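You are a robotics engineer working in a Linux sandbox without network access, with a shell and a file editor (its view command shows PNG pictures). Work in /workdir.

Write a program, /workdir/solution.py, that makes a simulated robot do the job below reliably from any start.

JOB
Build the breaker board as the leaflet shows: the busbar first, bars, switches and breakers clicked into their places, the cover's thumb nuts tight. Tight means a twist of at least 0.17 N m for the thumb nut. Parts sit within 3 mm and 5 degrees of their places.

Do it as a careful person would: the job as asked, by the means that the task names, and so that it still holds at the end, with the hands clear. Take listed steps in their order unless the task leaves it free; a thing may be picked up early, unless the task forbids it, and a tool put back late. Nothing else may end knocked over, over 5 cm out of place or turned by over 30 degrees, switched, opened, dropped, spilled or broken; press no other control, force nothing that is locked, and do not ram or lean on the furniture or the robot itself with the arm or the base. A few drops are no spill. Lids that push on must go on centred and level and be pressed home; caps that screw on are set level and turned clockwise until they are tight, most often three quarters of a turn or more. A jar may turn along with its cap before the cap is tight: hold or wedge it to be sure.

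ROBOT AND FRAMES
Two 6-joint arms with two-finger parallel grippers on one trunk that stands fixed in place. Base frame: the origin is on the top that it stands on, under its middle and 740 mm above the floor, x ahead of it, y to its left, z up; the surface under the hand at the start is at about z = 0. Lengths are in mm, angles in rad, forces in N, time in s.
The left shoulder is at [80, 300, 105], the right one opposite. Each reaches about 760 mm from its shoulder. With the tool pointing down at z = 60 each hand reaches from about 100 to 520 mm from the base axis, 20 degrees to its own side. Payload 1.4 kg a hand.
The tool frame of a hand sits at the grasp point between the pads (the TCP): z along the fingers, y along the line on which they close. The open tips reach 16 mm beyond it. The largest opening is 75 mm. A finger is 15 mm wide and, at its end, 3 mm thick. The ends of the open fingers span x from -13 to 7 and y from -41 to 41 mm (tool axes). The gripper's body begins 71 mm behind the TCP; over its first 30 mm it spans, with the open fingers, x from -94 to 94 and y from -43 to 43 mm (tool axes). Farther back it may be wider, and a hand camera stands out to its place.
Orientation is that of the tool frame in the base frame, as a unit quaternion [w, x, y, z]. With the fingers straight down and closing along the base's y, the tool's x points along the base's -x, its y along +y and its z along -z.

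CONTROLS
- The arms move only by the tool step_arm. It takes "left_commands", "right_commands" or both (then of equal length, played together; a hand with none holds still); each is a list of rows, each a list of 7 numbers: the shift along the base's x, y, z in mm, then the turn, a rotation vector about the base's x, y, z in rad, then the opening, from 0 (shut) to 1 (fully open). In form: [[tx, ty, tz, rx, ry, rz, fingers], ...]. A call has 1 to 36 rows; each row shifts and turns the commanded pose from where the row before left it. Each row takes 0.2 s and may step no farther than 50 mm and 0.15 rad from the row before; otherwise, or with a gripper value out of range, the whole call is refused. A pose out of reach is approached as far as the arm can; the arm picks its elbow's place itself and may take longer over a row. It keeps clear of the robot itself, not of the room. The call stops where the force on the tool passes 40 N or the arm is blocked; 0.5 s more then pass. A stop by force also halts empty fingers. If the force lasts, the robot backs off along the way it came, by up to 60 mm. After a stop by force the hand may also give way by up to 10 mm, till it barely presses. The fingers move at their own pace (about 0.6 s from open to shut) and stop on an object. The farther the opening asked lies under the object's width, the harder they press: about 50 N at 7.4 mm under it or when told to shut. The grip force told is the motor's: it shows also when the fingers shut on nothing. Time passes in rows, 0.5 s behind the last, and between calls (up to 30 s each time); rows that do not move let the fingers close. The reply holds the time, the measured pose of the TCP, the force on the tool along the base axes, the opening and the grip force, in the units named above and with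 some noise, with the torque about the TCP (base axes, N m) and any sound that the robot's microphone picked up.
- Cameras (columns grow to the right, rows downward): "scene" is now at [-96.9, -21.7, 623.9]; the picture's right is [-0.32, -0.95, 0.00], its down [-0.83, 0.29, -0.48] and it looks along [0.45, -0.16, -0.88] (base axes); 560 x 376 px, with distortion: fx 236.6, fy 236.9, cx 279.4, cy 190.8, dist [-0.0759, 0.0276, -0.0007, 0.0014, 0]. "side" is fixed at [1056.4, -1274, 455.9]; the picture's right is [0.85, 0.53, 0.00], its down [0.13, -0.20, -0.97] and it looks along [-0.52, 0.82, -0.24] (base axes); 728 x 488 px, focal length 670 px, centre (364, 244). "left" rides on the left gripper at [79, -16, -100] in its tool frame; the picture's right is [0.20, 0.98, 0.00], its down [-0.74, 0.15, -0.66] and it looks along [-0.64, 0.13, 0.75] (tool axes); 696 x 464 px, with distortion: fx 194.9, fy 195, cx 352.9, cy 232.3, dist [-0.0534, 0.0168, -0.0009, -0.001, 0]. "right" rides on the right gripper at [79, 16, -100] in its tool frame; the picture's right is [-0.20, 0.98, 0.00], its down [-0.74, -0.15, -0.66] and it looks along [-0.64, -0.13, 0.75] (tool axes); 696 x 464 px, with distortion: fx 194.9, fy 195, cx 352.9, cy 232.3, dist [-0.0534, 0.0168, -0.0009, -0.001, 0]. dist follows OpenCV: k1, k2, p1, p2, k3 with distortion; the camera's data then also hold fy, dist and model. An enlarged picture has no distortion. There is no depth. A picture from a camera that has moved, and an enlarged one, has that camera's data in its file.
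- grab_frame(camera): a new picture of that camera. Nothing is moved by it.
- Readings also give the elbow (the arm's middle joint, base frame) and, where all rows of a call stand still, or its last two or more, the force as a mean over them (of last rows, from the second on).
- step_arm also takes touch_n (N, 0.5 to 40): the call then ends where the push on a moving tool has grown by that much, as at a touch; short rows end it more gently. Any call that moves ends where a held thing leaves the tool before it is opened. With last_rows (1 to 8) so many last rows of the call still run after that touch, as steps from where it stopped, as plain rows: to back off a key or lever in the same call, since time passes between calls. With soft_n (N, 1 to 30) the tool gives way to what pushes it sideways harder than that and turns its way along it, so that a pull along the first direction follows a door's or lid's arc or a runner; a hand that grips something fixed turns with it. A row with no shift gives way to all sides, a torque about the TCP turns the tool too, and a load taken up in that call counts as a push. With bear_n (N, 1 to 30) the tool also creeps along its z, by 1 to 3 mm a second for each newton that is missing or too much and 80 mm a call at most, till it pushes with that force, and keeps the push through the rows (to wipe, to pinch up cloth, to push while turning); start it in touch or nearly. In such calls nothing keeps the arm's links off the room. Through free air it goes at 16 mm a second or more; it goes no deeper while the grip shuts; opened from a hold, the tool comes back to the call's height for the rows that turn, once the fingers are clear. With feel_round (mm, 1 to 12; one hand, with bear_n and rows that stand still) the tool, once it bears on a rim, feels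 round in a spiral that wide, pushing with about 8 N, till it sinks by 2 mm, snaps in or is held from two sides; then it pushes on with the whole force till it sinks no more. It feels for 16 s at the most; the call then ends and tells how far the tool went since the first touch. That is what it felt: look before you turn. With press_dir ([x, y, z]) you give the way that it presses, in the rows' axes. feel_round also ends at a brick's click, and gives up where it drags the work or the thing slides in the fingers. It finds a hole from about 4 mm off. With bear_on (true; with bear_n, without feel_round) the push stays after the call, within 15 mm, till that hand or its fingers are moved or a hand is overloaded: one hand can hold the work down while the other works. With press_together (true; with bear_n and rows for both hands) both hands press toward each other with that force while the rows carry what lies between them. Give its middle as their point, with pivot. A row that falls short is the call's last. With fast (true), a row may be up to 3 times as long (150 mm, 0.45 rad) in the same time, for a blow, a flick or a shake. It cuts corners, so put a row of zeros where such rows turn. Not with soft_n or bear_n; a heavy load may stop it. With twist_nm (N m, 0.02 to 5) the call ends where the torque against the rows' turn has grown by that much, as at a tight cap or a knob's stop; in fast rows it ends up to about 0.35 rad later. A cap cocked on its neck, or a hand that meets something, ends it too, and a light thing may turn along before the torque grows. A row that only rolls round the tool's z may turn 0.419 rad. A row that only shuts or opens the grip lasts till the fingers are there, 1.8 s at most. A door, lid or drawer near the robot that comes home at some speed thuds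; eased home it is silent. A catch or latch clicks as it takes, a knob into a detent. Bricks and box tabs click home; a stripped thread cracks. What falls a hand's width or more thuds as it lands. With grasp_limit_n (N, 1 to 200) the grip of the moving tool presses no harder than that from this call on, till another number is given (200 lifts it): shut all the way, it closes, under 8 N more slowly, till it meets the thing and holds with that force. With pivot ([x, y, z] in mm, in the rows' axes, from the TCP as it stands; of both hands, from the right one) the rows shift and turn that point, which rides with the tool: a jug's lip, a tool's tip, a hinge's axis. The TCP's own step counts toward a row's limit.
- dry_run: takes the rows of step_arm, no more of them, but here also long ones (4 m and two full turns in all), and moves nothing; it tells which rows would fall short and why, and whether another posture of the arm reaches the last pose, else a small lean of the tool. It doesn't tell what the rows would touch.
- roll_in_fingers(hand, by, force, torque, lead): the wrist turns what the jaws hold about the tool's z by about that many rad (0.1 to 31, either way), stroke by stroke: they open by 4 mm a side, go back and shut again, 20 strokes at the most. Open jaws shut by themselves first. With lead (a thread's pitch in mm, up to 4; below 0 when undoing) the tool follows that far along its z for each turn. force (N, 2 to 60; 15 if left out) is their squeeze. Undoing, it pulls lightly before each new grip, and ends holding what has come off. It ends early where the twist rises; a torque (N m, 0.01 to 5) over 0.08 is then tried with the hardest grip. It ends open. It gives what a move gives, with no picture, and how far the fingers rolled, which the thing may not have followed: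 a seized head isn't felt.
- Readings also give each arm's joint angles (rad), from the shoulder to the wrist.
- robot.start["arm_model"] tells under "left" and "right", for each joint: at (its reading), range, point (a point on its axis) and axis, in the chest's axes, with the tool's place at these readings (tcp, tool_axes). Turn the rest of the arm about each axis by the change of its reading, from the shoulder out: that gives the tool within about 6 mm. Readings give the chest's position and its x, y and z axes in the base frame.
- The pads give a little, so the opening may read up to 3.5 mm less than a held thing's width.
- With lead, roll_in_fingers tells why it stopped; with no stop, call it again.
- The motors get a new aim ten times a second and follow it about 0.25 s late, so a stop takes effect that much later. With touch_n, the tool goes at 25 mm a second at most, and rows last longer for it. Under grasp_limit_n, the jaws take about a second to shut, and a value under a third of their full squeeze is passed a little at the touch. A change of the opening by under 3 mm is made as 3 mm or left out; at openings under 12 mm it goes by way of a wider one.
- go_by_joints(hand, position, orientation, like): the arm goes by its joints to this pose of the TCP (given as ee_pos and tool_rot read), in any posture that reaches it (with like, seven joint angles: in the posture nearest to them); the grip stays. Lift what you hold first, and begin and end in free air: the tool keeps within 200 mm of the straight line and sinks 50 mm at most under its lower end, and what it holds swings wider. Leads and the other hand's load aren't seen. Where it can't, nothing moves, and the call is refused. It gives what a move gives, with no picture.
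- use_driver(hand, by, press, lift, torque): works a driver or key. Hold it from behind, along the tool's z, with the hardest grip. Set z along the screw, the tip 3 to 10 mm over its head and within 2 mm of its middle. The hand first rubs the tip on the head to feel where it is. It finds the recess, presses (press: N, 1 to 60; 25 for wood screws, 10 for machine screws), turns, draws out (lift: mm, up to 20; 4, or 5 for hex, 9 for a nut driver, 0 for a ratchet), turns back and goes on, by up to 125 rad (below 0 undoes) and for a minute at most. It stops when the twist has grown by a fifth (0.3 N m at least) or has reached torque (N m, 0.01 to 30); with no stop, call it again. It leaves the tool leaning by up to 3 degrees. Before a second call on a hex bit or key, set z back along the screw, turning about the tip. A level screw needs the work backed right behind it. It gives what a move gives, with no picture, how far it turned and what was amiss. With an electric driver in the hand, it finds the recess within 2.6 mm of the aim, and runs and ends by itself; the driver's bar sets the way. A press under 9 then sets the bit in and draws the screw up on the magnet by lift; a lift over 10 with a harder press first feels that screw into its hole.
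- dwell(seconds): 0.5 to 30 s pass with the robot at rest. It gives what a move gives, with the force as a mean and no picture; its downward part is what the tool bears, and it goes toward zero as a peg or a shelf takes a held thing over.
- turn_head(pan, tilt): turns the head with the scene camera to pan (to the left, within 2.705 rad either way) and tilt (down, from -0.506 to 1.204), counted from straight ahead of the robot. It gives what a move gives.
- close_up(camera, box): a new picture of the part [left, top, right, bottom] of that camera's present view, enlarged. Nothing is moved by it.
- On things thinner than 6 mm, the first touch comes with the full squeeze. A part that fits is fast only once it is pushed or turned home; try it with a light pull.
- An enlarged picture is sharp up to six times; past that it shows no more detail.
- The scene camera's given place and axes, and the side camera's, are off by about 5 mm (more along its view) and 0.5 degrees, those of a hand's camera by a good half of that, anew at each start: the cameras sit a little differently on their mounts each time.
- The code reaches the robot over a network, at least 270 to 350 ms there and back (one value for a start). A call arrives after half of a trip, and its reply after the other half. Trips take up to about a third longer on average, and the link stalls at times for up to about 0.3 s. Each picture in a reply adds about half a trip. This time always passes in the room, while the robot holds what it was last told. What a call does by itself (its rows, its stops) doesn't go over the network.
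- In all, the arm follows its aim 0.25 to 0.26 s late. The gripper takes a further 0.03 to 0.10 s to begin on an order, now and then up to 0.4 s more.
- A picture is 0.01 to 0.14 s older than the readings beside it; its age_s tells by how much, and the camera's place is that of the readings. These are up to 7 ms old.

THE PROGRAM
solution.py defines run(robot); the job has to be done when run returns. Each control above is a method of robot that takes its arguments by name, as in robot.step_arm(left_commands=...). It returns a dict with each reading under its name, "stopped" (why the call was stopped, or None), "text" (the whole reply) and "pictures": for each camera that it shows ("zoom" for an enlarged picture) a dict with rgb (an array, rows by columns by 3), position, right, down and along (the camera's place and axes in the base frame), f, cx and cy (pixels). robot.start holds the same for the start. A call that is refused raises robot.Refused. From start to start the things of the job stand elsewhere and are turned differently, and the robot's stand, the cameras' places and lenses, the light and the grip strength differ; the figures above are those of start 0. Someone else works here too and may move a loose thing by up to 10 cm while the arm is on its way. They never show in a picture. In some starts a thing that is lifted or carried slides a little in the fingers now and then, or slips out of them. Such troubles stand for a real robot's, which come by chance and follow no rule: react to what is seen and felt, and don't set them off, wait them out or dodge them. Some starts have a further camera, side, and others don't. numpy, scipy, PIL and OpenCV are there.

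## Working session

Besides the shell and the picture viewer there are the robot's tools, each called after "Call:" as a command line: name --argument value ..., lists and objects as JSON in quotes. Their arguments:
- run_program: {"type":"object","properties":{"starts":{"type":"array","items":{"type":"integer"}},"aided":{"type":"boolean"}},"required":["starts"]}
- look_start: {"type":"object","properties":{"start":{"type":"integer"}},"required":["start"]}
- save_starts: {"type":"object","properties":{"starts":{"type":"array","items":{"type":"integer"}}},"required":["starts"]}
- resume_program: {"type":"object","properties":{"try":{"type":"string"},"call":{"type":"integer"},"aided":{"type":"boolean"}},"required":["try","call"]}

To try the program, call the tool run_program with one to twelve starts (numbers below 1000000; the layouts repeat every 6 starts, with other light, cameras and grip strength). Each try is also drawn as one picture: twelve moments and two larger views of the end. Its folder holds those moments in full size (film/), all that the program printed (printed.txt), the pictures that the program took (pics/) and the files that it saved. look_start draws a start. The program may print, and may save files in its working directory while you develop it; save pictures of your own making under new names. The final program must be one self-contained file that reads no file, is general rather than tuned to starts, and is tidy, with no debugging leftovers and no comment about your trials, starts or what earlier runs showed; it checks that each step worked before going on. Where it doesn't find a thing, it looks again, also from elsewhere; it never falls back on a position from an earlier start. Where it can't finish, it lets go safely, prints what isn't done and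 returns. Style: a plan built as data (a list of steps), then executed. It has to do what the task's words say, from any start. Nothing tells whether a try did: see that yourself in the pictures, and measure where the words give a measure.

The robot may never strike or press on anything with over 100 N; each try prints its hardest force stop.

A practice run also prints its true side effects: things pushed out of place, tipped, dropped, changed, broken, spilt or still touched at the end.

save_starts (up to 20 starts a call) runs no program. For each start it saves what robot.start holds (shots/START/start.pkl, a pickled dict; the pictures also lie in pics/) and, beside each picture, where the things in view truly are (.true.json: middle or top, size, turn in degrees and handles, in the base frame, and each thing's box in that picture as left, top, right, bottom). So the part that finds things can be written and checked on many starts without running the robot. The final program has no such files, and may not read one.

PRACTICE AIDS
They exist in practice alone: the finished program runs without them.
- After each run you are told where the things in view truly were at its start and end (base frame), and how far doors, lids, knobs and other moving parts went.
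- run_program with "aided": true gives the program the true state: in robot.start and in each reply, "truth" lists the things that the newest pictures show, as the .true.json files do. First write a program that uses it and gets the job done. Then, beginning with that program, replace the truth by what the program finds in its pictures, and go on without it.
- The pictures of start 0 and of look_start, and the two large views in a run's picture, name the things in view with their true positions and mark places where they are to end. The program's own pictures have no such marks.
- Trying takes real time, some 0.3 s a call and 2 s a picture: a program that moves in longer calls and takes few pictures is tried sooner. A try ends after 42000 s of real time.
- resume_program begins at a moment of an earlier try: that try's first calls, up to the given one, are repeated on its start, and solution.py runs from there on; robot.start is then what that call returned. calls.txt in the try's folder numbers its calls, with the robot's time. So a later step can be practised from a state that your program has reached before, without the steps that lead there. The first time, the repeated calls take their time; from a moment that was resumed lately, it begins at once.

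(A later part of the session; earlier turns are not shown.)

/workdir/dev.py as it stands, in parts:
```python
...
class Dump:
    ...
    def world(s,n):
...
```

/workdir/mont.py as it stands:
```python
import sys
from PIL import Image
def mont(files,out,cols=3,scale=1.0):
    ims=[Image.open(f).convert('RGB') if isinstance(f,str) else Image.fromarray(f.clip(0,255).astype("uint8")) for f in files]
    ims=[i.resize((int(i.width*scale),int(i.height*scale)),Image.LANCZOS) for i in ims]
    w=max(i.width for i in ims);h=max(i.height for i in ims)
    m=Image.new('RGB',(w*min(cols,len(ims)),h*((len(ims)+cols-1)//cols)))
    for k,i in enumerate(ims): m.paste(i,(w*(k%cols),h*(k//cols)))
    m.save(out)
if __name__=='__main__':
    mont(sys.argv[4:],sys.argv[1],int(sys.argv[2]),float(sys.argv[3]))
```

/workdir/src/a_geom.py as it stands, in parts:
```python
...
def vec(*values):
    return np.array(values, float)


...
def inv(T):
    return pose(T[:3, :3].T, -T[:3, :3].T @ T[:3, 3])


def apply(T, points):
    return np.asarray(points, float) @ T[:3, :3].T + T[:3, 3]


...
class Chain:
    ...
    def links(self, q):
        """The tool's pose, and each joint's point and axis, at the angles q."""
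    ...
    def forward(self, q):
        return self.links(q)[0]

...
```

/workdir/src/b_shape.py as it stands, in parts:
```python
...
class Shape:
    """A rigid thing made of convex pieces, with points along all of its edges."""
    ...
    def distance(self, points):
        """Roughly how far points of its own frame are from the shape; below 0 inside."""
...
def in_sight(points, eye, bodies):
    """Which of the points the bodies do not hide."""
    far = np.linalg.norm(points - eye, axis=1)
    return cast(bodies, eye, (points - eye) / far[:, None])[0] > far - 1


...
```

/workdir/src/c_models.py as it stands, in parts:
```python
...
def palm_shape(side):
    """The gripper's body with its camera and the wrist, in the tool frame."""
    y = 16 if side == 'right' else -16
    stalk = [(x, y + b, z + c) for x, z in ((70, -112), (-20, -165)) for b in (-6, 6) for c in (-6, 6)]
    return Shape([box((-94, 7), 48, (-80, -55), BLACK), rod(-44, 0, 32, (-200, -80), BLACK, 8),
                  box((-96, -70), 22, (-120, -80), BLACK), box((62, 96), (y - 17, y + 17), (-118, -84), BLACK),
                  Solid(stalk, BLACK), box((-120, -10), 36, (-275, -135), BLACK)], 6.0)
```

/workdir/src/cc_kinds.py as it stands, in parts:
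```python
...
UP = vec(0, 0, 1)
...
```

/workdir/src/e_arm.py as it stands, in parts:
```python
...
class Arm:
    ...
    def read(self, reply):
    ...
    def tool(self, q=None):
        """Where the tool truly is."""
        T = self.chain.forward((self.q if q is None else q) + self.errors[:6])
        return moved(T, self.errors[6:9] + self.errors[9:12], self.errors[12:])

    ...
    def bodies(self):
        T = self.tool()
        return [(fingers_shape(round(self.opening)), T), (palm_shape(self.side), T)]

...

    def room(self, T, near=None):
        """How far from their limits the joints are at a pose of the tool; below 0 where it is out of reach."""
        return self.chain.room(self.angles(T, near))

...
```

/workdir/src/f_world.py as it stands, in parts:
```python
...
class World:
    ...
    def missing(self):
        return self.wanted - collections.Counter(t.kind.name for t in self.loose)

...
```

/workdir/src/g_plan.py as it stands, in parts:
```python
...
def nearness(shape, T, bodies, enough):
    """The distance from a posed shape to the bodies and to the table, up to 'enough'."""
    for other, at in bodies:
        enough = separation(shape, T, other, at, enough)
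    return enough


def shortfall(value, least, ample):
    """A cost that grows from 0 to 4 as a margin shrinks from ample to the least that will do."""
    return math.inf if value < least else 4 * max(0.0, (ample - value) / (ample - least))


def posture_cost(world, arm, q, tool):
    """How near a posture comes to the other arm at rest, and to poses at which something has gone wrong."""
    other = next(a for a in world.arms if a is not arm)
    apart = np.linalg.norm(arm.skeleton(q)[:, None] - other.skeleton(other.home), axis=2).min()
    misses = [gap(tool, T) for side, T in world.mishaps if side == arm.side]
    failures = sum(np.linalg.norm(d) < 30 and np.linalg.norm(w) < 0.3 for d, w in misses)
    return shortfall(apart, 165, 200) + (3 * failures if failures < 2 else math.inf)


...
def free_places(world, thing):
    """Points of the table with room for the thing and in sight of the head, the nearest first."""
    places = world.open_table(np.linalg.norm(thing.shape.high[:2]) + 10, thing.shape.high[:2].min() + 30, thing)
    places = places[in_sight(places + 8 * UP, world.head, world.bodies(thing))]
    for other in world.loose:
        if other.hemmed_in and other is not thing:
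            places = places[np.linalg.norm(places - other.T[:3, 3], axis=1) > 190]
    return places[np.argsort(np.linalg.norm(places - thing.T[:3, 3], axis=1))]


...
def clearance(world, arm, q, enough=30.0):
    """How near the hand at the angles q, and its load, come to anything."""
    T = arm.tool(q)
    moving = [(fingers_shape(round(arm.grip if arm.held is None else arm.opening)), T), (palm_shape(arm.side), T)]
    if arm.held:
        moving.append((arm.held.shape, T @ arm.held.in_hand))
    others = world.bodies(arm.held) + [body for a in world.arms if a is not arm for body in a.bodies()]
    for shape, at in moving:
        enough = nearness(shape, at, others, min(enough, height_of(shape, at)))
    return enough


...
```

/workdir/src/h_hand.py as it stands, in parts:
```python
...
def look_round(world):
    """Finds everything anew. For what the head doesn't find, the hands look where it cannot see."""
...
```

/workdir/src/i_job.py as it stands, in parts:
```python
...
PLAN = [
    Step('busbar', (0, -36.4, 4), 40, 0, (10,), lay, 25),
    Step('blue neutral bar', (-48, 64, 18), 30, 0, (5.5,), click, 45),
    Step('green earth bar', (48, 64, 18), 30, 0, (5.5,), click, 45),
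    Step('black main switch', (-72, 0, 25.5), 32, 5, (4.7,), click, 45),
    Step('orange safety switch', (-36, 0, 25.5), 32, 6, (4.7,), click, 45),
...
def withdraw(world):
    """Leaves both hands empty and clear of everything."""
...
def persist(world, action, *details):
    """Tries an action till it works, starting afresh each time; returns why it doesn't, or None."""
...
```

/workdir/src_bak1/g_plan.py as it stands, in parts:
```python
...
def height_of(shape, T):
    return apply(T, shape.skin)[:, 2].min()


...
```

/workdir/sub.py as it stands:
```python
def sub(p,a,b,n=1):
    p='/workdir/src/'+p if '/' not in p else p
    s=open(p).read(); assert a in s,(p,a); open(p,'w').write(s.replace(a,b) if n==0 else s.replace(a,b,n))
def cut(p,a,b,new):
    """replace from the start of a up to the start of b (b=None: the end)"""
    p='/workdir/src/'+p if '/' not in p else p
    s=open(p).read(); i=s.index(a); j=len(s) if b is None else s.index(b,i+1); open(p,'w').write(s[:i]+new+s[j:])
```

View /workdir/pics/t.png

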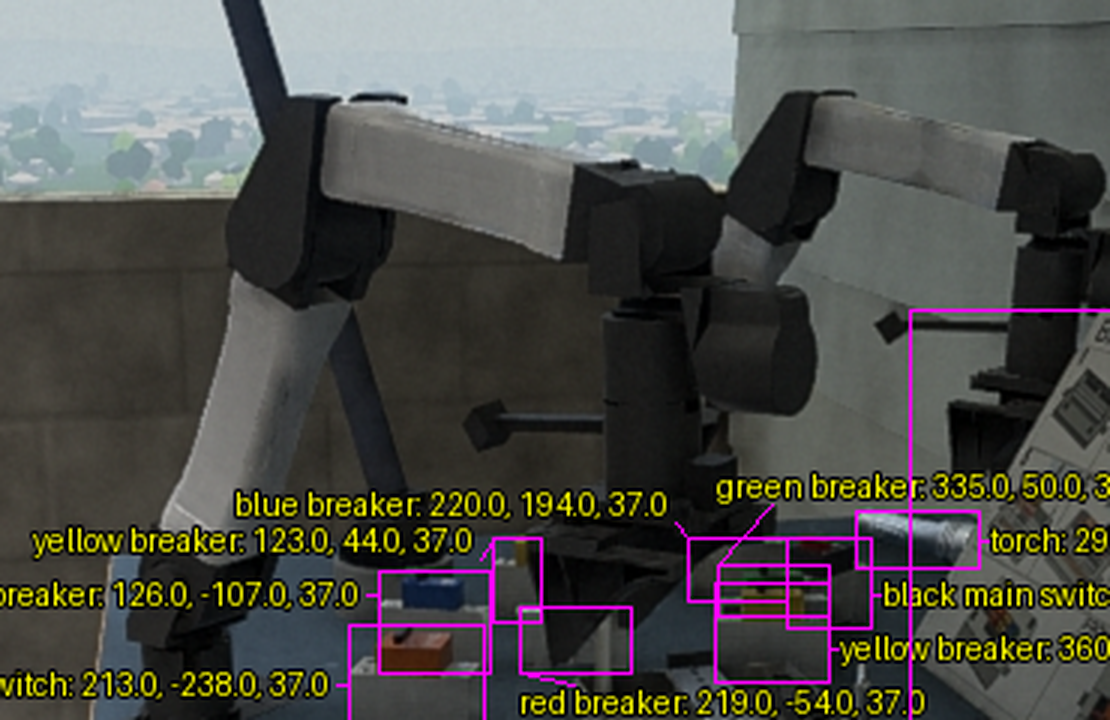

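```bash
cd /workdir && cat > /tmp/e.py <<'E'
from sub import *
sub('e_arm.py','''    def room(self, T, near=None):''','''    def bulk(self, q):
        """Balls that cover the forearm and the motors of the wrist: their middles and radii."""
        _, points, axes = self.chain.links(q + self.errors[:6])
        motor = points[4] + 30 * axes[4] * np.sign(axes[4] @ (points[4] - points[5]))
        return np.vstack([np.linspace(points[2], points[3], 7), motor]) + self.errors[6:9], vec(*[30] * 6, 42, 42)

    def room(self, T, near=None):''')
sub('g_plan.py','''def posture_cost(world, arm, q, tool):
    """How near a posture comes to the other arm at rest, and to poses at which something has gone wrong."""''','''def bulk_room(world, arm, q):
    """How near the forearm and the wrist come to anything at the angles q."""
    middles, radii = arm.bulk(q)
    low = (middles[:, 2] - radii).min()
    return min(low, *((shape.distance(apply(inv(T), middles)) - radii).min()
                      for shape, T in world.bodies(arm.held) if apply(T, shape.middle)[2] + shape.radius > low - 30))


def posture_cost(world, arm, q, tool):
    """How near a posture comes to the robot itself, to tall things, and to poses at which something has gone wrong."""''')
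sub('g_plan.py','''    return shortfall(apart, 165, 200) + (3 * failures if failures < 2 else math.inf)''','''    cost = shortfall(apart, 165, 200) + (3 * failures if failures < 2 else math.inf)
    cost += shortfall(nearness(palm_shape(arm.side), tool, [(world.stand, np.eye(4))], 22), 14, 22)
    return cost + shortfall(bulk_room(world, arm, q), 12, 30)''')
sub('g_plan.py','''    """How near the hand at the angles q, and its load, come to anything."""''','''    """How near the arm at the angles q, and its load, come to anything."""''')
sub('g_plan.py','''        enough = nearness(shape, at, others, min(enough, height_of(shape, at)))
    return enough
''','''        enough = nearness(shape, at, others, min(enough, height_of(shape, at)))
    return min(enough, bulk_room(world, arm, q))
''')
E
PYTHONPATH=. python3 /tmp/e.py; cat > /tmp/g7.py <<'E'
exec(open('/workdir/dev.py').read())
for r,n,i in (('043_start87',218,1),('043_start84',876,1),('043_start85',971,0),('043_start86',654,0),('043_start89',273,1),('040_start67',327,0),('043_start85',513,0)):
    w=Dump(r).world(n); a=w.arms[i]; print(r,n,bulk_room(w,a,a.q),clearance(w,a,a.q),nearness(palm_shape(a.side), a.tool(), [(w.stand, np.eye(4))], 40))
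E
python3 /tmp/g7.py;  ./lg 043 85 485 620 'match|truth|find|lined|dipped|press' | cut -c1-150;  ./lg 040 67 300 420 'match|truth|find|lined|dipped|press' | cut -c1-150
```

```text
043_start87 218 -8.245018592622642 -9.331369651039239 40
043_start84 876 -9.964893728658808 -9.964893728658808 40
043_start85 971 10.791235692311645 10.791235692311645 27.740689868412687
043_start86 654 5.33436889141101 5.33436889141101 36.08776848371612
043_start89 273 6.732915347712563 6.196578065861793 24.559070100679726
040_start67 327 60.1578851626914 9.960037014851565 30.771096198670023
043_start85 513 63.42886890413186 10.544685403407662 30.772845408954623
[491] put down [-0.9 0.8 3.7 -0.2 1.4 0.2] [0.8 -2.6 11. ] 
[500] MOVE red breaker [70.4 -111.9] right cost 0.0 tip [2. 0. 50.] tilt 4 lean 0 w 45 direct 
[500] travel right [70. -114. 111.] height 120 spare 1.0 margins [16. 20.] 
[513] at grasp [-0.5 -1. -13.6 -0.2 -0.2 0.1] [-0.3 0.2 0.5] 
[513] TROUBLE the fingers do not get round the red breaker 
[515] travel right [234. -598. 120.] height 120 spare 1.0 margins [16. 22.] 
[528] STEP 5 red breaker t=884 
[528] MOVE red breaker [68.1 -107.1] right cost 3.0 tip [2. 0. 50.] tilt 4 lean 0 w 45 direct 
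[528] travel right [68. -109. 111.] height 120 spare 1 margins [22. 20.] 
[542] at grasp [-0.7 -0.8 -17.2 0.3 0.6 -0.2] [1.1 0. 0.8] 
[542] TROUBLE the fingers do not get round the red breaker 
[544] travel right [234. -598. 120.] height 120 spare 1.0 margins [20. 22.] 
[557] STEP 5 red breaker t=962 
[557] MOVE red breaker [68.1 -107.2] right cost 3.5 tip [0. 0. 46.] tilt 6 lean 0 w 17 [100. -110.] 
[557] travel right [74. -107. 107.] height 120 spare 1 margins [22. 16.] 
[582] at grasp [0.1 -0.6 -2.1 0.3 -0.2 -0.1] [0.5 1. -0.7] 
[590] in hand [-0.7 -0.1 -0.8 0.2 0.6 0.2] 17.0 
[590] travel right [101. -111. 91.] height 0 spare 1 margins [22 22] 
[597] put down [-1.5 -2.1 1.5 -1.2 2. 0.5] [-0.2 -2.4 8.3] 
[604] MOVE red breaker [100.2 -114.4] right cost 0.0 tip [2. 0. 50.] tilt 4 lean 0 w 45 direct 
[604] travel right [99. -116. 111.] height 120 spare 1.0 margins [17. 20.] 
[615] at grasp [0.6 0.3 -0.1 -0.1 0.1 0.3] [-0.4 0. 0.6] 
[302] MOVE red breaker [70.7 -111. ] right cost 0.0 tip [2. 0. 50.] tilt 4 lean 0 w 45 direct 
[302] travel right [71. -113. 111.] height 120 spare 1.0 margins [14. 20.] 
[327] at grasp [0.4 -0.1 -6.8 -0.1 0.1 -0. ] [-0.1 -0.2 0.4] 
[327] TROUBLE the fingers do not get round the red breaker 
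[329] travel right [234. -589. 121.] height 120 spare 1.0 margins [12. 22.] 
[342] STEP 5 red breaker t=500 
[342] MOVE red breaker [65.9 -109.1] right cost 3.0 tip [2. 0. 50.] tilt 4 lean 0 w 45 direct 
[342] travel right [66. -111. 111.] height 0 spare 0.0 margins [22. 20.] 
[368] at grasp [1.5 1.4 -9.4 0.1 0.9 -0.3] [-0.4 -0.6 1.1] 
[368] TROUBLE the fingers do not get round the red breaker 
[370] travel right [233. -589. 121.] height 120 spare 1.0 margins [13. 22.] 
[383] STEP 5 red breaker t=585 
[383] MOVE red breaker [65.9 -109.1] right cost 3.0 tip [0. 0. 46.] tilt 6 lean 0 w 17 [70. -110.] 
[383] travel right [72. -109. 107.] height 120 spare 1 margins [22. 16.] 
```

```bash
cd /workdir && cat > /tmp/g9.py <<'E'
exec(open('/workdir/dev.py').read())
def log(*a): pass
rows=[]
for f in sorted(glob.glob('runs/04[013]_*')):
    D=Dump(f.split('/')[1]); w=D.world(30); pole=Shape(w.stand.solids[:3],8); feet=Shape(w.stand.solids[3:],8); C={c[0]:c for c in D.calls}
    for l in open(f+'/log.txt'):
        if 'at grasp' in l or 'put down' in l:
            n=int(l.split(']')[0][1:]); k=C[n][2]; i=0 if 'right_commands' in k else 1; arm=w.arms[i]; q=D.states[n]['arms'][i]['q']; arm.errors*=0
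            T=arm.chain.forward(q); pal=apply(T,palm_shape(arm.side).skin); m,r=arm.bulk(q)
            d=(round(pole.distance(pal).min()),round(feet.distance(pal).min()),round((pole.distance(m)-r).min()))
            meet=sum('would meet' in C[j][3].get('text','') for j in range(n-8,n+1))
            if min(d)<34 or meet: rows.append((d,meet,f[5:],n,arm.side[0],T[:3,3].round().tolist(),q.round(1).tolist()))
for r in sorted(rows,key=lambda r:min(r[0])): print(*r)
E
python3 /tmp/g9.py
```

```text
(4, 90, 78) 0 043_start86 610 l [86.0, 80.0, 25.0] [1.3, -0.2, 2.4, 0.9, 1.6, 1.7]
(6, 118, 79) 0 043_start84 755 l [103.0, -78.0, 32.0] [1.5, 0.1, 2.3, 0.1, 1.7, 0.1]
(10, 93, 6) 0 043_start89 270 l [86.0, -106.0, 75.0] [1.8, 0.5, 1.5, 1.2, 2.6, 1.8]
(23, 90, 8) 0 040_start67 288 r [45.0, -99.0, 66.0] [1.8, -0.3, 2.3, 1.1, 1.5, -1.3]
(11, 28, 27) 0 040_start67 482 r [45.0, -101.0, 70.0] [1.7, -0.2, 2.2, 1.0, 1.5, -0.3]
(13, 145, 92) 0 043_start85 924 r [109.0, 26.0, 70.0] [1.5, 0.2, 1.8, 1.1, 1.5, -1.3]
(19, 94, 14) 0 043_start85 491 r [48.0, -94.0, 66.0] [1.7, -0.3, 2.3, 1.1, 1.4, -1.3]
(15, 37, 44) 1 040_start67 368 r [46.0, -100.0, 79.0] [1.6, -0.2, 2.2, 1.1, 1.5, 0.1]
(24, 87, 15) 0 040_start67 421 r [47.0, -101.0, 64.0] [1.7, -0.3, 2.3, 1.1, 1.4, -1.3]
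(43, 78, 15) 0 040_start67 449 r [47.0, -100.0, 64.0] [1.7, -0.3, 2.3, 1.1, 1.4, -1.8]
(15, 91, 85) 0 043_start84 558 l [120.0, 49.0, 26.0] [1.4, 0.1, 2.1, 0.8, 1.6, -0.4]
(16, 37, 46) 1 040_start67 327 r [47.0, -99.0, 77.0] [1.6, -0.2, 2.2, 1.0, 1.5, 0.1]
(16, 133, 113) 0 040_start69 735 l [82.0, 55.0, 71.0] [1.3, -0.1, 2.1, 1.0, 1.6, 1.2]
(16, 43, 46) 1 043_start85 542 r [50.0, -93.0, 87.0] [1.6, -0.2, 2.1, 1.1, 1.5, 0.1]
(17, 133, 51) 0 041_start74 542 l [90.0, 61.0, 70.0] [1.6, -0.1, 2.1, 1.1, 1.5, -1.2]
(17, 109, 32) 0 043_start84 583 l [161.0, 54.0, 74.0] [1.6, -0.3, 2.5, 0.6, 2.6, 1.2]
(17, 41, 49) 1 043_start85 513 r [51.0, -93.0, 84.0] [1.6, -0.2, 2.1, 1.1, 1.5, 0.1]
(17, 135, 116) 0 043_start87 804 l [88.0, 53.0, 74.0] [1.3, -0.1, 2.1, 1.0, 1.6, 1.2]
(18, 135, 119) 0 041_start75 651 l [89.0, 54.0, 74.0] [1.3, -0.1, 2.1, 1.0, 1.6, 1.2]
(47, 79, 18) 0 041_start83 499 l [47.0, 96.0, 70.0] [1.7, -0.3, 2.3, 1.2, 1.4, -1.9]
(21, 93, 18) 0 043_start85 582 r [48.0, -94.0, 67.0] [1.7, -0.3, 2.3, 1.1, 1.4, -1.4]
(19, 34, 51) 0 040_start61 365 r [54.0, -99.0, 69.0] [1.6, -0.2, 2.2, 1.0, 1.5, 0.0]
(48, 78, 19) 0 040_start65 456 l [47.0, 96.0, 71.0] [1.7, -0.3, 2.3, 1.2, 1.4, -1.8]
(47, 80, 19) 0 041_start77 508 l [48.0, 96.0, 71.0] [1.7, -0.3, 2.3, 1.2, 1.4, -1.9]
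(22, 43, 19) 0 043_start84 573 l [84.0, 96.0, 25.0] [2.1, -0.1, 2.5, 0.8, 2.1, -1.2]
(19, 82, 34) 0 043_start85 738 l [65.0, 105.0, 68.0] [1.7, -0.3, 2.3, 1.1, 1.5, -1.2]
(20, 129, 50) 0 040_start62 445 l [92.0, 65.0, 69.0] [1.6, -0.1, 2.1, 1.1, 1.5, -1.2]
(47, 80, 20) 0 040_start71 505 l [49.0, 96.0, 71.0] [1.7, -0.3, 2.3, 1.2, 1.4, -1.9]
(20, 93, 24) 0 041_start79 285 r [57.0, -97.0, 66.0] [1.7, -0.3, 2.3, 1.1, 1.4, -1.4]
(20, 90, 90) 0 043_start86 645 r [148.0, 113.0, 29.0] [1.4, 0.2, 2.1, 0.1, 1.7, 0.2]
(48, 79, 20) 0 043_start89 573 l [48.0, 97.0, 71.0] [1.7, -0.3, 2.3, 1.2, 1.4, -1.9]
(21, 114, 33) 0 040_start61 298 r [23.0, -77.0, 67.0] [1.6, -0.2, 2.2, 1.0, 1.6, 1.0]
(21, 115, 34) 0 040_start67 260 r [24.0, -76.0, 67.0] [1.6, -0.2, 2.2, 1.0, 1.6, 1.0]
(21, 119, 84) 0 041_start74 563 r [93.0, 80.0, 72.0] [1.6, 0.4, 1.6, 1.2, 1.5, -1.9]
(21, 115, 33) 0 041_start79 271 r [23.0, -76.0, 67.0] [1.6, -0.2, 2.2, 1.0, 1.6, 1.0]
(21, 114, 33) 0 043_start85 472 r [24.0, -76.0, 68.0] [1.6, -0.2, 2.2, 1.0, 1.6, 1.0]
(22, 91, 23) 0 040_start61 326 r [55.0, -99.0, 65.0] [1.7, -0.3, 2.3, 1.1, 1.4, -1.4]
(22, 127, 50) 0 040_start68 494 l [94.0, 68.0, 71.0] [1.6, -0.1, 2.1, 1.1, 1.5, -1.2]
(22, 102, 87) 0 043_start87 678 l [114.0, -104.0, 37.0] [1.4, 0.1, 2.2, 0.1, 1.5, -0.0]
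(23, 35, 56) 0 041_start79 303 r [59.0, -96.0, 70.0] [1.5, -0.2, 2.2, 1.0, 1.5, 0.0]
(23, 84, 73) 0 043_start84 846 r [116.0, -123.0, 27.0] [1.4, -0.2, 2.4, 1.0, 1.5, -1.3]
(29, 35, 23) 0 043_start87 690 l [172.0, -120.0, 67.0] [1.7, 0.7, 1.6, 0.9, 2.5, -1.5]
(23, 105, 87) 0 043_start87 1078 l [138.0, 68.0, 26.0] [1.3, -0.1, 2.3, 0.8, 1.5, -1.2]
(24, 160, 131) 0 041_start78 446 r [127.0, 41.0, 70.0] [1.3, 0.3, 1.7, 1.1, 1.7, 1.0]
(24, 147, 106) 0 043_start84 549 l [136.0, 21.0, 26.0] [1.2, 0.1, 2.1, 0.9, 1.6, 1.4]
(25, 115, 85) 0 040_start62 482 r [95.0, 84.0, 71.0] [1.6, 0.4, 1.6, 1.2, 1.5, -1.9]
(25, 144, 132) 0 043_start88 482 r [145.0, 24.0, 23.0] [1.3, 0.4, 1.8, 1.0, 1.6, 0.8]
(26, 164, 129) 0 040_start69 357 l [117.0, 26.0, 74.0] [1.2, -0.0, 2.0, 1.0, 1.6, 1.6]
(27, 78, 51) 0 040_start62 436 l [46.0, 79.0, 69.0] [1.6, -0.1, 2.2, 1.0, 1.6, 0.5]
(56, 27, 125) 0 040_start69 726 l [106.0, 110.0, 68.0] [1.3, -0.3, 2.3, 1.0, 1.5, 0.1]
(27, 132, 117) 0 040_start70 471 l [110.0, 70.0, 68.0] [1.2, -0.0, 2.1, 1.1, 1.6, 1.2]
(27, 159, 127) 0 041_start78 430 l [119.0, 30.0, 71.0] [1.2, -0.0, 2.1, 1.1, 1.6, 1.6]
(27, 128, 95) 0 041_start83 563 r [98.0, 39.0, 24.0] [1.3, 0.3, 1.9, 1.0, 1.5, 1.8]
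(59, 27, 127) 0 043_start87 795 l [106.0, 109.0, 71.0] [1.3, -0.3, 2.3, 1.0, 1.5, 0.1]
(28, 113, 86) 0 040_start68 529 r [97.0, 87.0, 72.0] [1.6, 0.4, 1.6, 1.2, 1.5, -1.9]
(29, 77, 52) 0 040_start68 485 l [47.0, 79.0, 71.0] [1.6, -0.1, 2.2, 1.0, 1.6, 0.5]
(29, 159, 130) 0 041_start72 1987 r [132.0, 43.0, 70.0] [1.3, 0.3, 1.7, 1.1, 1.7, 1.0]
(29, 77, 53) 0 041_start74 533 l [47.0, 79.0, 70.0] [1.5, -0.1, 2.2, 1.0, 1.6, 0.5]
(59, 29, 128) 0 041_start75 642 l [108.0, 108.0, 71.0] [1.3, -0.3, 2.2, 1.0, 1.5, 0.1]
(29, 76, 51) 0 043_start86 580 l [47.0, 79.0, 70.0] [1.6, -0.1, 2.2, 1.0, 1.6, 0.5]
(30, 169, 130) 0 040_start60 469 r [137.0, 31.0, 69.0] [1.3, 0.3, 1.7, 1.1, 1.7, 1.0]
(181, 30, 199) 0 040_start66 993 l [220.0, 183.0, 67.0] [0.6, -0.2, 2.2, 1.0, 1.6, -0.1]
(30, 158, 125) 0 041_start72 1967 l [122.0, 31.0, 70.0] [1.2, -0.0, 2.1, 1.1, 1.6, 1.6]
(30, 120, 122) 0 043_start87 650 r [143.0, -67.0, 24.0] [1.1, 0.1, 2.1, 0.9, 1.6, 0.8]
(181, 31, 199) 0 040_start60 647 l [219.0, 183.0, 65.0] [0.7, -0.2, 2.2, 1.0, 1.6, -0.1]
(181, 31, 199) 0 041_start72 2112 l [220.0, 184.0, 68.0] [0.6, -0.2, 2.2, 1.0, 1.6, -0.1]
(181, 31, 199) 0 041_start78 639 l [220.0, 184.0, 67.0] [0.6, -0.2, 2.2, 1.0, 1.6, -0.1]
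(181, 31, 199) 0 043_start84 683 l [220.0, 183.0, 68.0] [0.6, -0.2, 2.2, 1.0, 1.6, -0.1]
(31, 77, 54) 0 043_start85 597 r [81.0, -95.0, 67.0] [1.5, -0.2, 2.2, 1.0, 1.5, -0.9]
(36, 37, 31) 0 043_start86 239 l [180.0, -115.0, 71.0] [1.7, 0.7, 1.5, 1.0, 2.5, -1.4]
(32, 175, 129) 0 040_start63 328 l [119.0, 15.0, 75.0] [1.2, 0.0, 2.0, 1.0, 1.6, 1.6]
(32, 166, 127) 0 043_start88 725 r [143.0, 31.0, 66.0] [1.3, 0.3, 1.7, 1.1, 1.7, 0.9]
(32, 144, 104) 0 043_start89 475 l [121.0, 19.0, 67.0] [1.4, 0.1, 1.9, 1.0, 1.5, -0.9]
(142, 33, 185) 0 043_start88 787 r [200.0, -150.0, 64.0] [0.8, -0.2, 2.2, 1.0, 1.6, -0.1]
(37, 37, 33) 0 043_start89 693 l [177.0, -127.0, 73.0] [1.7, 0.7, 1.6, 0.9, 2.5, -1.5]
```

```bash
cd /workdir && cat > /tmp/e.py <<'E'
from sub import *
sub('g_plan.py','''    cost = shortfall(apart, 165, 200) + (3 * failures if failures < 2 else math.inf)
    cost += shortfall(nearness(palm_shape(arm.side), tool, [(world.stand, np.eye(4))], 22), 14, 22)
    return cost + shortfall(bulk_room(world, arm, q), 12, 30)''','''    cost = shortfall(apart, 165, 200) + shortfall(bulk_room(world, arm, q), 8, 22)
    return cost + (3 * failures if failures < 2 else math.inf)''')
sub('g_plan.py','''"""How near a posture comes to the robot itself, to tall things, and to poses at which something has gone wrong."""''','''"""How near a posture comes to the other arm at rest, to tall things, and to poses where something went wrong."""''')
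sub('g_plan.py','''    places = places[in_sight(places + 8 * UP, world.head, world.bodies(thing))]
''','''    places = places[in_sight(places + 8 * UP, world.head, world.bodies(thing)) & (np.linalg.norm(places, axis=1) > 145)]
''')
sub('g_plan.py','''"""Points of the table with room for the thing and in sight of the head, the nearest first."""''','''"""Points of the table with room for the thing, in the head's sight and well off its pole, the nearest first."""''')
E
PYTHONPATH=. python3 /tmp/e.py; (python3 test_fall.py "range(0,60)" > o1.txt 2>&1 &  python3 test_fall.py "range(60,120)" > o2.txt 2>&1; wait); cat o1.txt o2.txt | grep -c ' ok {} '; cat o1.txt o2.txt | grep -v 'detours \[\] low spare \[\] ok {} ' | cut -c1-200
```

```text
Still running in the background as job /tmp/bash_jobs.1000/5ae3219f9821 (pid 5232).
```

```bash
cat /tmp/bash_jobs.1000/5ae3219f9821/stdout | cut -c1-190
```

```text
116
6 L 1 yellow [ 88. 100.] [0. 1. 0.] moves 3 detours [] low spare [] FAIL {'the yellow breaker cannot be grasped': 8} 3s
12 L 1 yellow [116. 168.] [ 0. -1.  0.] moves 3 detours [['87', '31']] low spare ['-30.6'] ok {} 12s
19 L 2 yellow [419.  32.] [ 0. -1.  0.] moves 2 detours [['37', '34']] low spare ['-28.4'] ok {} 6s
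26 L 3 blue b [131. 225.] [-1.  0.  0.] moves 3 detours [] low spare ['-3.2'] ok {} 10s
56 L 3 red br [114.  11.] [-1.  0.  0.] moves 3 detours [] low spare ['-3.3'] ok {} 14s
53 L 0 blue b [287. 191.] [1. 0. 0.] moves 2 detours [['9', '27']] low spare ['-37.2'] ok {} 3s
59 L 0 blue b [310. 239.] [1. 0. 0.] moves 2 detours [['5', '26']] low spare ['-24.8'] ok {} 10s
78 L 1 blue b [ 80. -80.] [0. 1. 0.] moves 4 detours [['152', '38']] low spare ['-3.3', '-4.2', '-30.9'] ok {} 16s
84 L 1 blue b [184. -45.] [0. 1. 0.] moves 3 detours [['163', '34'], ['152', '38']] low spare ['-15.7', '-30.9'] ok {} 10s
102 L 1 yellow [232.  11.] [1. 0. 0.] moves 5 detours [['5', '47']] low spare ['-39.5'] ok {} 21s
79 L 2 black  [245.  -1.] [-1.  0.  0.] moves 3 detours [['5', '38']] low spare ['-39.3'] ok {} 14s
62 L 3 yellow [  67. -123.] [1. 0. 0.] moves 5 detours [['0', '32'], ['153', '30']] low spare ['-8.2', '-13.7'] ok {} 21s
104 L 3 blue b [180. 181.] [-1.  0.  0.] moves 4 detours [['2', '34']] low spare ['-7.9'] ok {} 11s
64 L 5 yellow [ 20. 110.] [1. 0. 0.] moves 5 detours [] low spare ['-28.6', '-28.6'] ok {'there is no free way': 2} 25s
88 L 5 yellow [-3. 76.] [1. 0. 0.] moves 3 detours [['257', '68'], ['232', '40']] low spare ['-8.6', '-16.0'] ok {} 26s
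112 L 5 orange [ 143. -181.] [0. 1. 0.] moves 2 detours [['5', '20']] low spare ['-45.1'] ok {} 2s
118 L 5 yellow [ 58. 105.] [-1.  0.  0.] moves 6 detours [] low spare ['-23.9', '-23.9'] ok {'there is no free way': 2} 33s
65 L 0 orange [ 239. -254.] [-1.  0.  0.] moves 3 detours [['3', '40']] low spare ['-12.8'] ok {} 6s
95 L 0 yellow [438. -22.] [0. 1. 0.] moves 3 detours [] low spare [] FAIL {'the yellow breaker cannot be grasped': 8} 4s
113 L 0 red br [ 256. -133.] [-1.  0.  0.] moves 3 detours [['0', '36']] low spare ['-7.9'] ok {} 9s
```

```bash
cd /workdir && cat > exp/rec.py <<'E'
RESUMES=[('041_start81',172)]
def main(world):
    withdraw(world); look_round(world)
    print(dict(world.missing()), [(t.kind.name, t.T[:2,3]) for t in world.loose if 'bar' in t.kind.name])
    print(persist(world, carry_out, PLAN[len(world.built)]))
    withdraw(world)
E
./mk exp/rec.py; sed -n 168,176p runs/041_start81/calls.txt | cut -c1-100
```

```text
168 273.5 s step_arm
169 273.8 s grab_frame
170 274.3 s close_up
171 277.2 s step_arm
172 279.0 s step_arm
173 286.0 s step_arm
174 287.3 s turn_head
175 287.6 s grab_frame
176 288.0 s close_up
```

Call:
resume_program --try "041_start81" --call 172 --aided true

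```text
start 81: the program ran to its end; ended at 965 s after 436 calls; force stops 0; side effects: none; picture: runs/044_start81/film.png
truly, at the start (base frame, mm): comb busbar middle [418.0, -408.0, 10.0], turned -59.0 degrees; breaker board cover middle [700.0, -302.0, 41.0], turned -52.0 degrees; blue neutral bar middle [506.0, -327.0, 10.0], turned -72.0 degrees; green earth bar middle [575.0, -491.0, 10.0], turned -14.0 degrees; black main switch middle [353.0, 155.0, 37.0], turned -73.0 degrees; orange safety switch middle [176.0, -94.0, 37.0], turned -67.0 degrees; red breaker middle [133.0, 23.0, 37.0], turned -64.0 degrees; yellow breaker middle [402.0, 74.0, 37.0], turned -40.0 degrees; yellow breaker middle [84.0, -78.0, 37.0], turned -41.0 degrees; blue breaker middle [240.0, 24.0, 37.0], turned -28.0 degrees; blue breaker middle [120.0, 130.0, 37.0], turned -67.0 degrees; green breaker middle [202.0, 101.0, 37.0], turned -59.0 degrees; thumb nut middle [259.0, -195.0, 9.0], turned -23.0 degrees; thumb nut middle [280.0, -247.0, 9.0], turned -27.0 degrees; torch middle [297.0, 410.0, 22.0], turned -25.0 degrees; leaflet middle [656.0, 61.0, 133.0], turned -46.0 degrees
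truly, at the end (base frame, mm): comb busbar middle [385.0, -181.0, 14.0], turned -45.0 degrees; breaker board cover middle [370.0, -436.0, 41.0], turned -24.0 degrees; blue neutral bar middle [421.0, -76.0, 28.0], turned -45.0 degrees; green earth bar middle [489.0, -144.0, 28.0], turned -45.0 degrees; black main switch middle [353.0, 155.0, 37.0], turned -73.0 degrees; orange safety switch middle [176.0, -94.0, 37.0], turned -67.0 degrees; red breaker middle [133.0, 23.0, 37.0], turned -64.0 degrees; yellow breaker middle [402.0, 74.0, 37.0], turned -40.0 degrees; yellow breaker middle [84.0, -78.0, 37.0], turned -41.0 degrees; blue breaker middle [240.0, 24.0, 37.0], turned -28.0 degrees; blue breaker middle [120.0, 130.0, 37.0], turned -67.0 degrees; green breaker middle [202.0, 101.0, 37.0], turned -59.0 degrees; thumb nut middle [259.0, -195.0, 9.0], turned -23.0 degrees; thumb nut middle [280.0, -247.0, 9.0], turned -27.0 degrees; torch middle [297.0, 410.0, 22.0], turned -25.0 degrees; leaflet middle [656.0, 61.0, 133.0], turned -46.0 degrees
{'green earth bar': 1} []
[253] TROUBLE no green earth bar is in sight
[334] TROUBLE no green earth bar is in sight
[415] TROUBLE no green earth bar is in sight
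None
calls 608 pics 325 sim 965s real 804s cpu 237s built 3
```

```bash
cd /workdir && grep -E "green earth|travel|TROUBLE|MOVE" runs/044_start81/log.txt | grep -v match | cut -c1-200 | head -60
```

```text
[173]       truth green earth bar [561.0, -483.0, 10.0] -31.0 {'tilt': 0, 'foot_top_z': [0.0, 19.0]}
[174]    travel right [ 216. -613.  122.] height 120 spare 1 margins [22 22]
[186] find green earth bar [(np.float64(0.01), [549.0, 245.0], [0.0, 0.0, 1.0]), (np.float64(0.0), [440.0, -300.0], [0.0, 0.0, 1.0]), (np.float64(0.0), [318.0, -374.0], [0.0, 0.0, 1.0])]
[197] find green earth bar [(np.float64(0.02), [531.0, 229.0], [-0.0, 0.0, 1.0]), (np.float64(0.0), [471.0, -356.0], [0.0, -0.0, 1.0]), (np.float64(0.0), [313.0, -371.0], [0.0, -0.0, 1.0])]
[208] find green earth bar [(np.float64(0.01), [558.0, 249.0], [0.0, -0.0, 1.0]), (np.float64(0.0), [440.0, -308.0], [0.0, 0.0, 1.0]), (np.float64(0.0), [427.0, 148.0], [-0.0, 0.0, 1.0])]
[208]    travel right [ 436. -437.  160.] height 0 spare 1 margins [22 22]
[219] find green earth bar [(np.float64(0.0), [555.0, -425.0], [-0.0, -0.0, 1.0]), (np.float64(0.0), [893.0, -541.0], [0.0, -0.0, 1.0]), (np.float64(0.0), [716.0, -431.0], [-0.0, -0.0, 1.0])]
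[219]    travel right [ 366. -558.  160.] height 0 spare 1 margins [22 22]
[230] find green earth bar [(np.float64(0.02), [334.0, -429.0], [0.0, -0.0, 1.0]), (np.float64(0.02), [591.0, -499.0], [-0.0, -0.0, 1.0]), (np.float64(0.0), [305.0, -159.0], [0.0, 0.0, 1.0])]
[230]    travel right [ 436. -163.  160.] height 0 spare 1 margins [22 22]
[241] find green earth bar [(np.float64(0.01), [600.0, -13.0], [0.0, 0.0, 1.0]), (np.float64(0.01), [681.0, -110.0], [-0.0, -0.0, 1.0]), (np.float64(0.0), [473.0, -108.0], [-0.0, 0.0, 1.0])]
[241]    travel right [ 216. -613.  122.] height 0 spare 1 margins [22 22]
[242]    travel left [320. 300. 160.] height 0 spare 0.0 margins [20. 22.]
[253] find green earth bar [(np.float64(0.0), [567.0, 256.0], [-0.0, -0.0, 1.0]), (np.float64(0.0), [120.0, 306.0], [0.0, 0.0, 1.0]), (np.float64(0.0), [55.0, 86.0], [0.0, -0.0, 1.0])]
[253] STEP 2 green earth bar t=394
[253] TROUBLE no green earth bar is in sight
[255]    travel left [398. 293. 106.] height 0 spare 0.0 margins [22. 20.]
[267] find green earth bar [(np.float64(0.01), [556.0, 252.0], [0.0, 0.0, 1.0]), (np.float64(0.01), [443.0, -297.0], [-0.0, 0.0, 1.0]), (np.float64(0.0), [329.0, -372.0], [0.0, -0.0, 1.0])]
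[278] find green earth bar [(np.float64(0.02), [530.0, 228.0], [0.0, -0.0, 1.0]), (np.float64(0.01), [438.0, 137.0], [0.0, 0.0, 1.0]), (np.float64(0.0), [471.0, -355.0], [0.0, -0.0, 1.0])]
[289] find green earth bar [(np.float64(0.01), [441.0, -304.0], [0.0, 0.0, 1.0]), (np.float64(0.01), [427.0, 148.0], [-0.0, -0.0, 1.0]), (np.float64(0.0), [573.0, 259.0], [0.0, 0.0, 1.0])]
[289]    travel right [ 436. -437.  160.] height 0 spare 1 margins [22 22]
[300] find green earth bar [(np.float64(0.0), [459.0, -467.0], [0.0, -0.0, 1.0]), (np.float64(0.0), [554.0, -421.0], [-0.0, -0.0, 1.0]), (np.float64(0.0), [889.0, -545.0], [0.0, -0.0, 1.0])]
[300]    travel right [ 366. -558.  160.] height 0 spare 1 margins [22 22]
[311] find green earth bar [(np.float64(0.03), [334.0, -426.0], [0.0, 0.0, 1.0]), (np.float64(0.02), [587.0, -492.0], [-0.0, -0.0, 1.0]), (np.float64(0.0), [307.0, -161.0], [0.0, 0.0, 1.0])]
[311]    travel right [ 436. -163.  160.] height 0 spare 1 margins [22 22]
[322] find green earth bar [(np.float64(0.01), [565.0, -2.0], [0.0, -0.0, 1.0]), (np.float64(0.01), [656.0, -97.0], [0.0, -0.0, 1.0]), (np.float64(0.0), [473.0, -109.0], [-0.0, -0.0, 1.0])]
[322]    travel right [ 216. -613.  122.] height 0 spare 1 margins [22 22]
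[323]    travel left [320. 300. 160.] height 0 spare -1.0 margins [18. 22.]
[334] find green earth bar [(np.float64(0.0), [120.0, 308.0], [0.0, 0.0, 1.0]), (np.float64(0.0), [567.0, 257.0], [-0.0, 0.0, 1.0]), (np.float64(0.0), [48.0, 85.0], [-0.0, -0.0, 1.0])]
[334] STEP 2 green earth bar t=525
[334] TROUBLE no green earth bar is in sight
[336]    travel left [398. 293. 106.] height 0 spare 0.0 margins [22. 20.]
[348] find green earth bar [(np.float64(0.01), [549.0, 245.0], [-0.0, 0.0, 1.0]), (np.float64(0.0), [333.0, -372.0], [0.0, 0.0, 1.0]), (np.float64(0.0), [479.0, -358.0], [0.0, -0.0, 1.0])]
[359] find green earth bar [(np.float64(0.02), [532.0, 230.0], [0.0, -0.0, 1.0]), (np.float64(0.01), [438.0, 137.0], [0.0, 0.0, 1.0]), (np.float64(0.0), [313.0, -371.0], [0.0, -0.0, 1.0])]
[370] find green earth bar [(np.float64(0.0), [428.0, 147.0], [-0.0, 0.0, 1.0]), (np.float64(0.0), [432.0, -311.0], [-0.0, 0.0, 1.0]), (np.float64(0.0), [565.0, 296.0], [0.0, -0.0, 1.0])]
[370]    travel right [ 436. -437.  160.] height 0 spare 1 margins [22 22]
[381] find green earth bar [(np.float64(0.0), [553.0, -419.0], [-0.0, -0.0, 1.0]), (np.float64(0.0), [889.0, -545.0], [0.0, -0.0, 1.0]), (np.float64(0.0), [712.0, -448.0], [-0.0, 0.0, 1.0])]
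[381]    travel right [ 366. -558.  160.] height 0 spare 1 margins [22 22]
[392] find green earth bar [(np.float64(0.02), [582.0, -495.0], [-0.0, -0.0, 1.0]), (np.float64(0.01), [302.0, -151.0], [0.0, -0.0, 1.0]), (np.float64(0.0), [377.0, -409.0], [-0.0, 0.0, 1.0])]
[392]    travel right [ 436. -163.  160.] height 0 spare 1 margins [22 22]
[403] find green earth bar [(np.float64(0.01), [644.0, -83.0], [0.0, -0.0, 1.0]), (np.float64(0.01), [597.0, -33.0], [-0.0, -0.0, 1.0]), (np.float64(0.0), [473.0, -109.0], [-0.0, -0.0, 1.0])]
[403]    travel right [ 216. -613.  122.] height 0 spare 1 margins [22 22]
[404]    travel left [320. 300. 160.] height 0 spare -0.8 margins [17. 22.]
[415] find green earth bar [(np.float64(0.0), [120.0, 291.0], [-0.0, -0.0, 1.0]), (np.float64(0.0), [564.0, 257.0], [-0.0, 0.0, 1.0]), (np.float64(0.0), [45.0, 86.0], [0.0, -0.0, 1.0])]
[415] STEP 2 green earth bar t=649
[415] TROUBLE no green earth bar is in sight
[417]    travel left [398. 293. 106.] height 0 spare 0.0 margins [22. 20.]
[429] find green earth bar [(np.float64(0.0), [562.0, 291.0], [0.0, -0.0, 1.0]), (np.float64(0.0), [319.0, -374.0], [-0.0, -0.0, 1.0]), (np.float64(0.0), [482.0, -358.0], [0.0, 0.0, 1.0])]
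[440] find green earth bar [(np.float64(0.01), [517.0, 215.0], [0.0, -0.0, 1.0]), (np.float64(0.01), [438.0, 137.0], [-0.0, 0.0, 1.0]), (np.float64(0.0), [473.0, -356.0], [0.0, -0.0, 1.0])]
[451] find green earth bar [(np.float64(0.01), [445.0, -302.0], [-0.0, 0.0, 1.0]), (np.float64(0.0), [427.0, 149.0], [-0.0, 0.0, 1.0]), (np.float64(0.0), [574.0, 259.0], [-0.0, 0.0, 1.0])]
[451]    travel right [ 436. -437.  160.] height 0 spare 1 margins [22 22]
[462] find green earth bar [(np.float64(0.02), [558.0, -462.0], [-0.0, -0.0, 1.0]), (np.float64(0.0), [554.0, -424.0], [-0.0, -0.0, 1.0]), (np.float64(0.0), [888.0, -546.0], [0.0, -0.0, 1.0])]
[462]    travel right [ 366. -558.  160.] height 0 spare 1 margins [22 22]
[473] find green earth bar [(np.float64(0.02), [590.0, -500.0], [-0.0, -0.0, 1.0]), (np.float64(0.0), [310.0, -165.0], [0.0, -0.0, 1.0]), (np.float64(0.0), [375.0, -413.0], [0.0, -0.0, 1.0])]
[473]    travel right [ 216. -613.  122.] height 0 spare 1 margins [22 22]
[474]    travel left [320. 300. 160.] height 0 spare -1.0 margins [18. 22.]
[485] find green earth bar [(np.float64(0.0), [561.0, 256.0], [-0.0, -0.0, 1.0]), (np.float64(0.0), [49.0, 85.0], [-0.0, -0.0, 1.0])]
[485]    travel left [398. 293. 106.] height 0 spare 0.0 margins [22. 20.]
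[486]    travel right [ 436. -437.  160.] height 0 spare 1 margins [22 22]
[497] find green earth bar [(np.float64(0.15), [573.0, -489.0], [0.0, -0.0, 1.0]), (np.float64(0.11), [802.0, -137.0], [0.0, -0.0, 1.0]), (np.float64(0.01), [520.0, -443.0], [0.0, 0.0, 1.0])]
```

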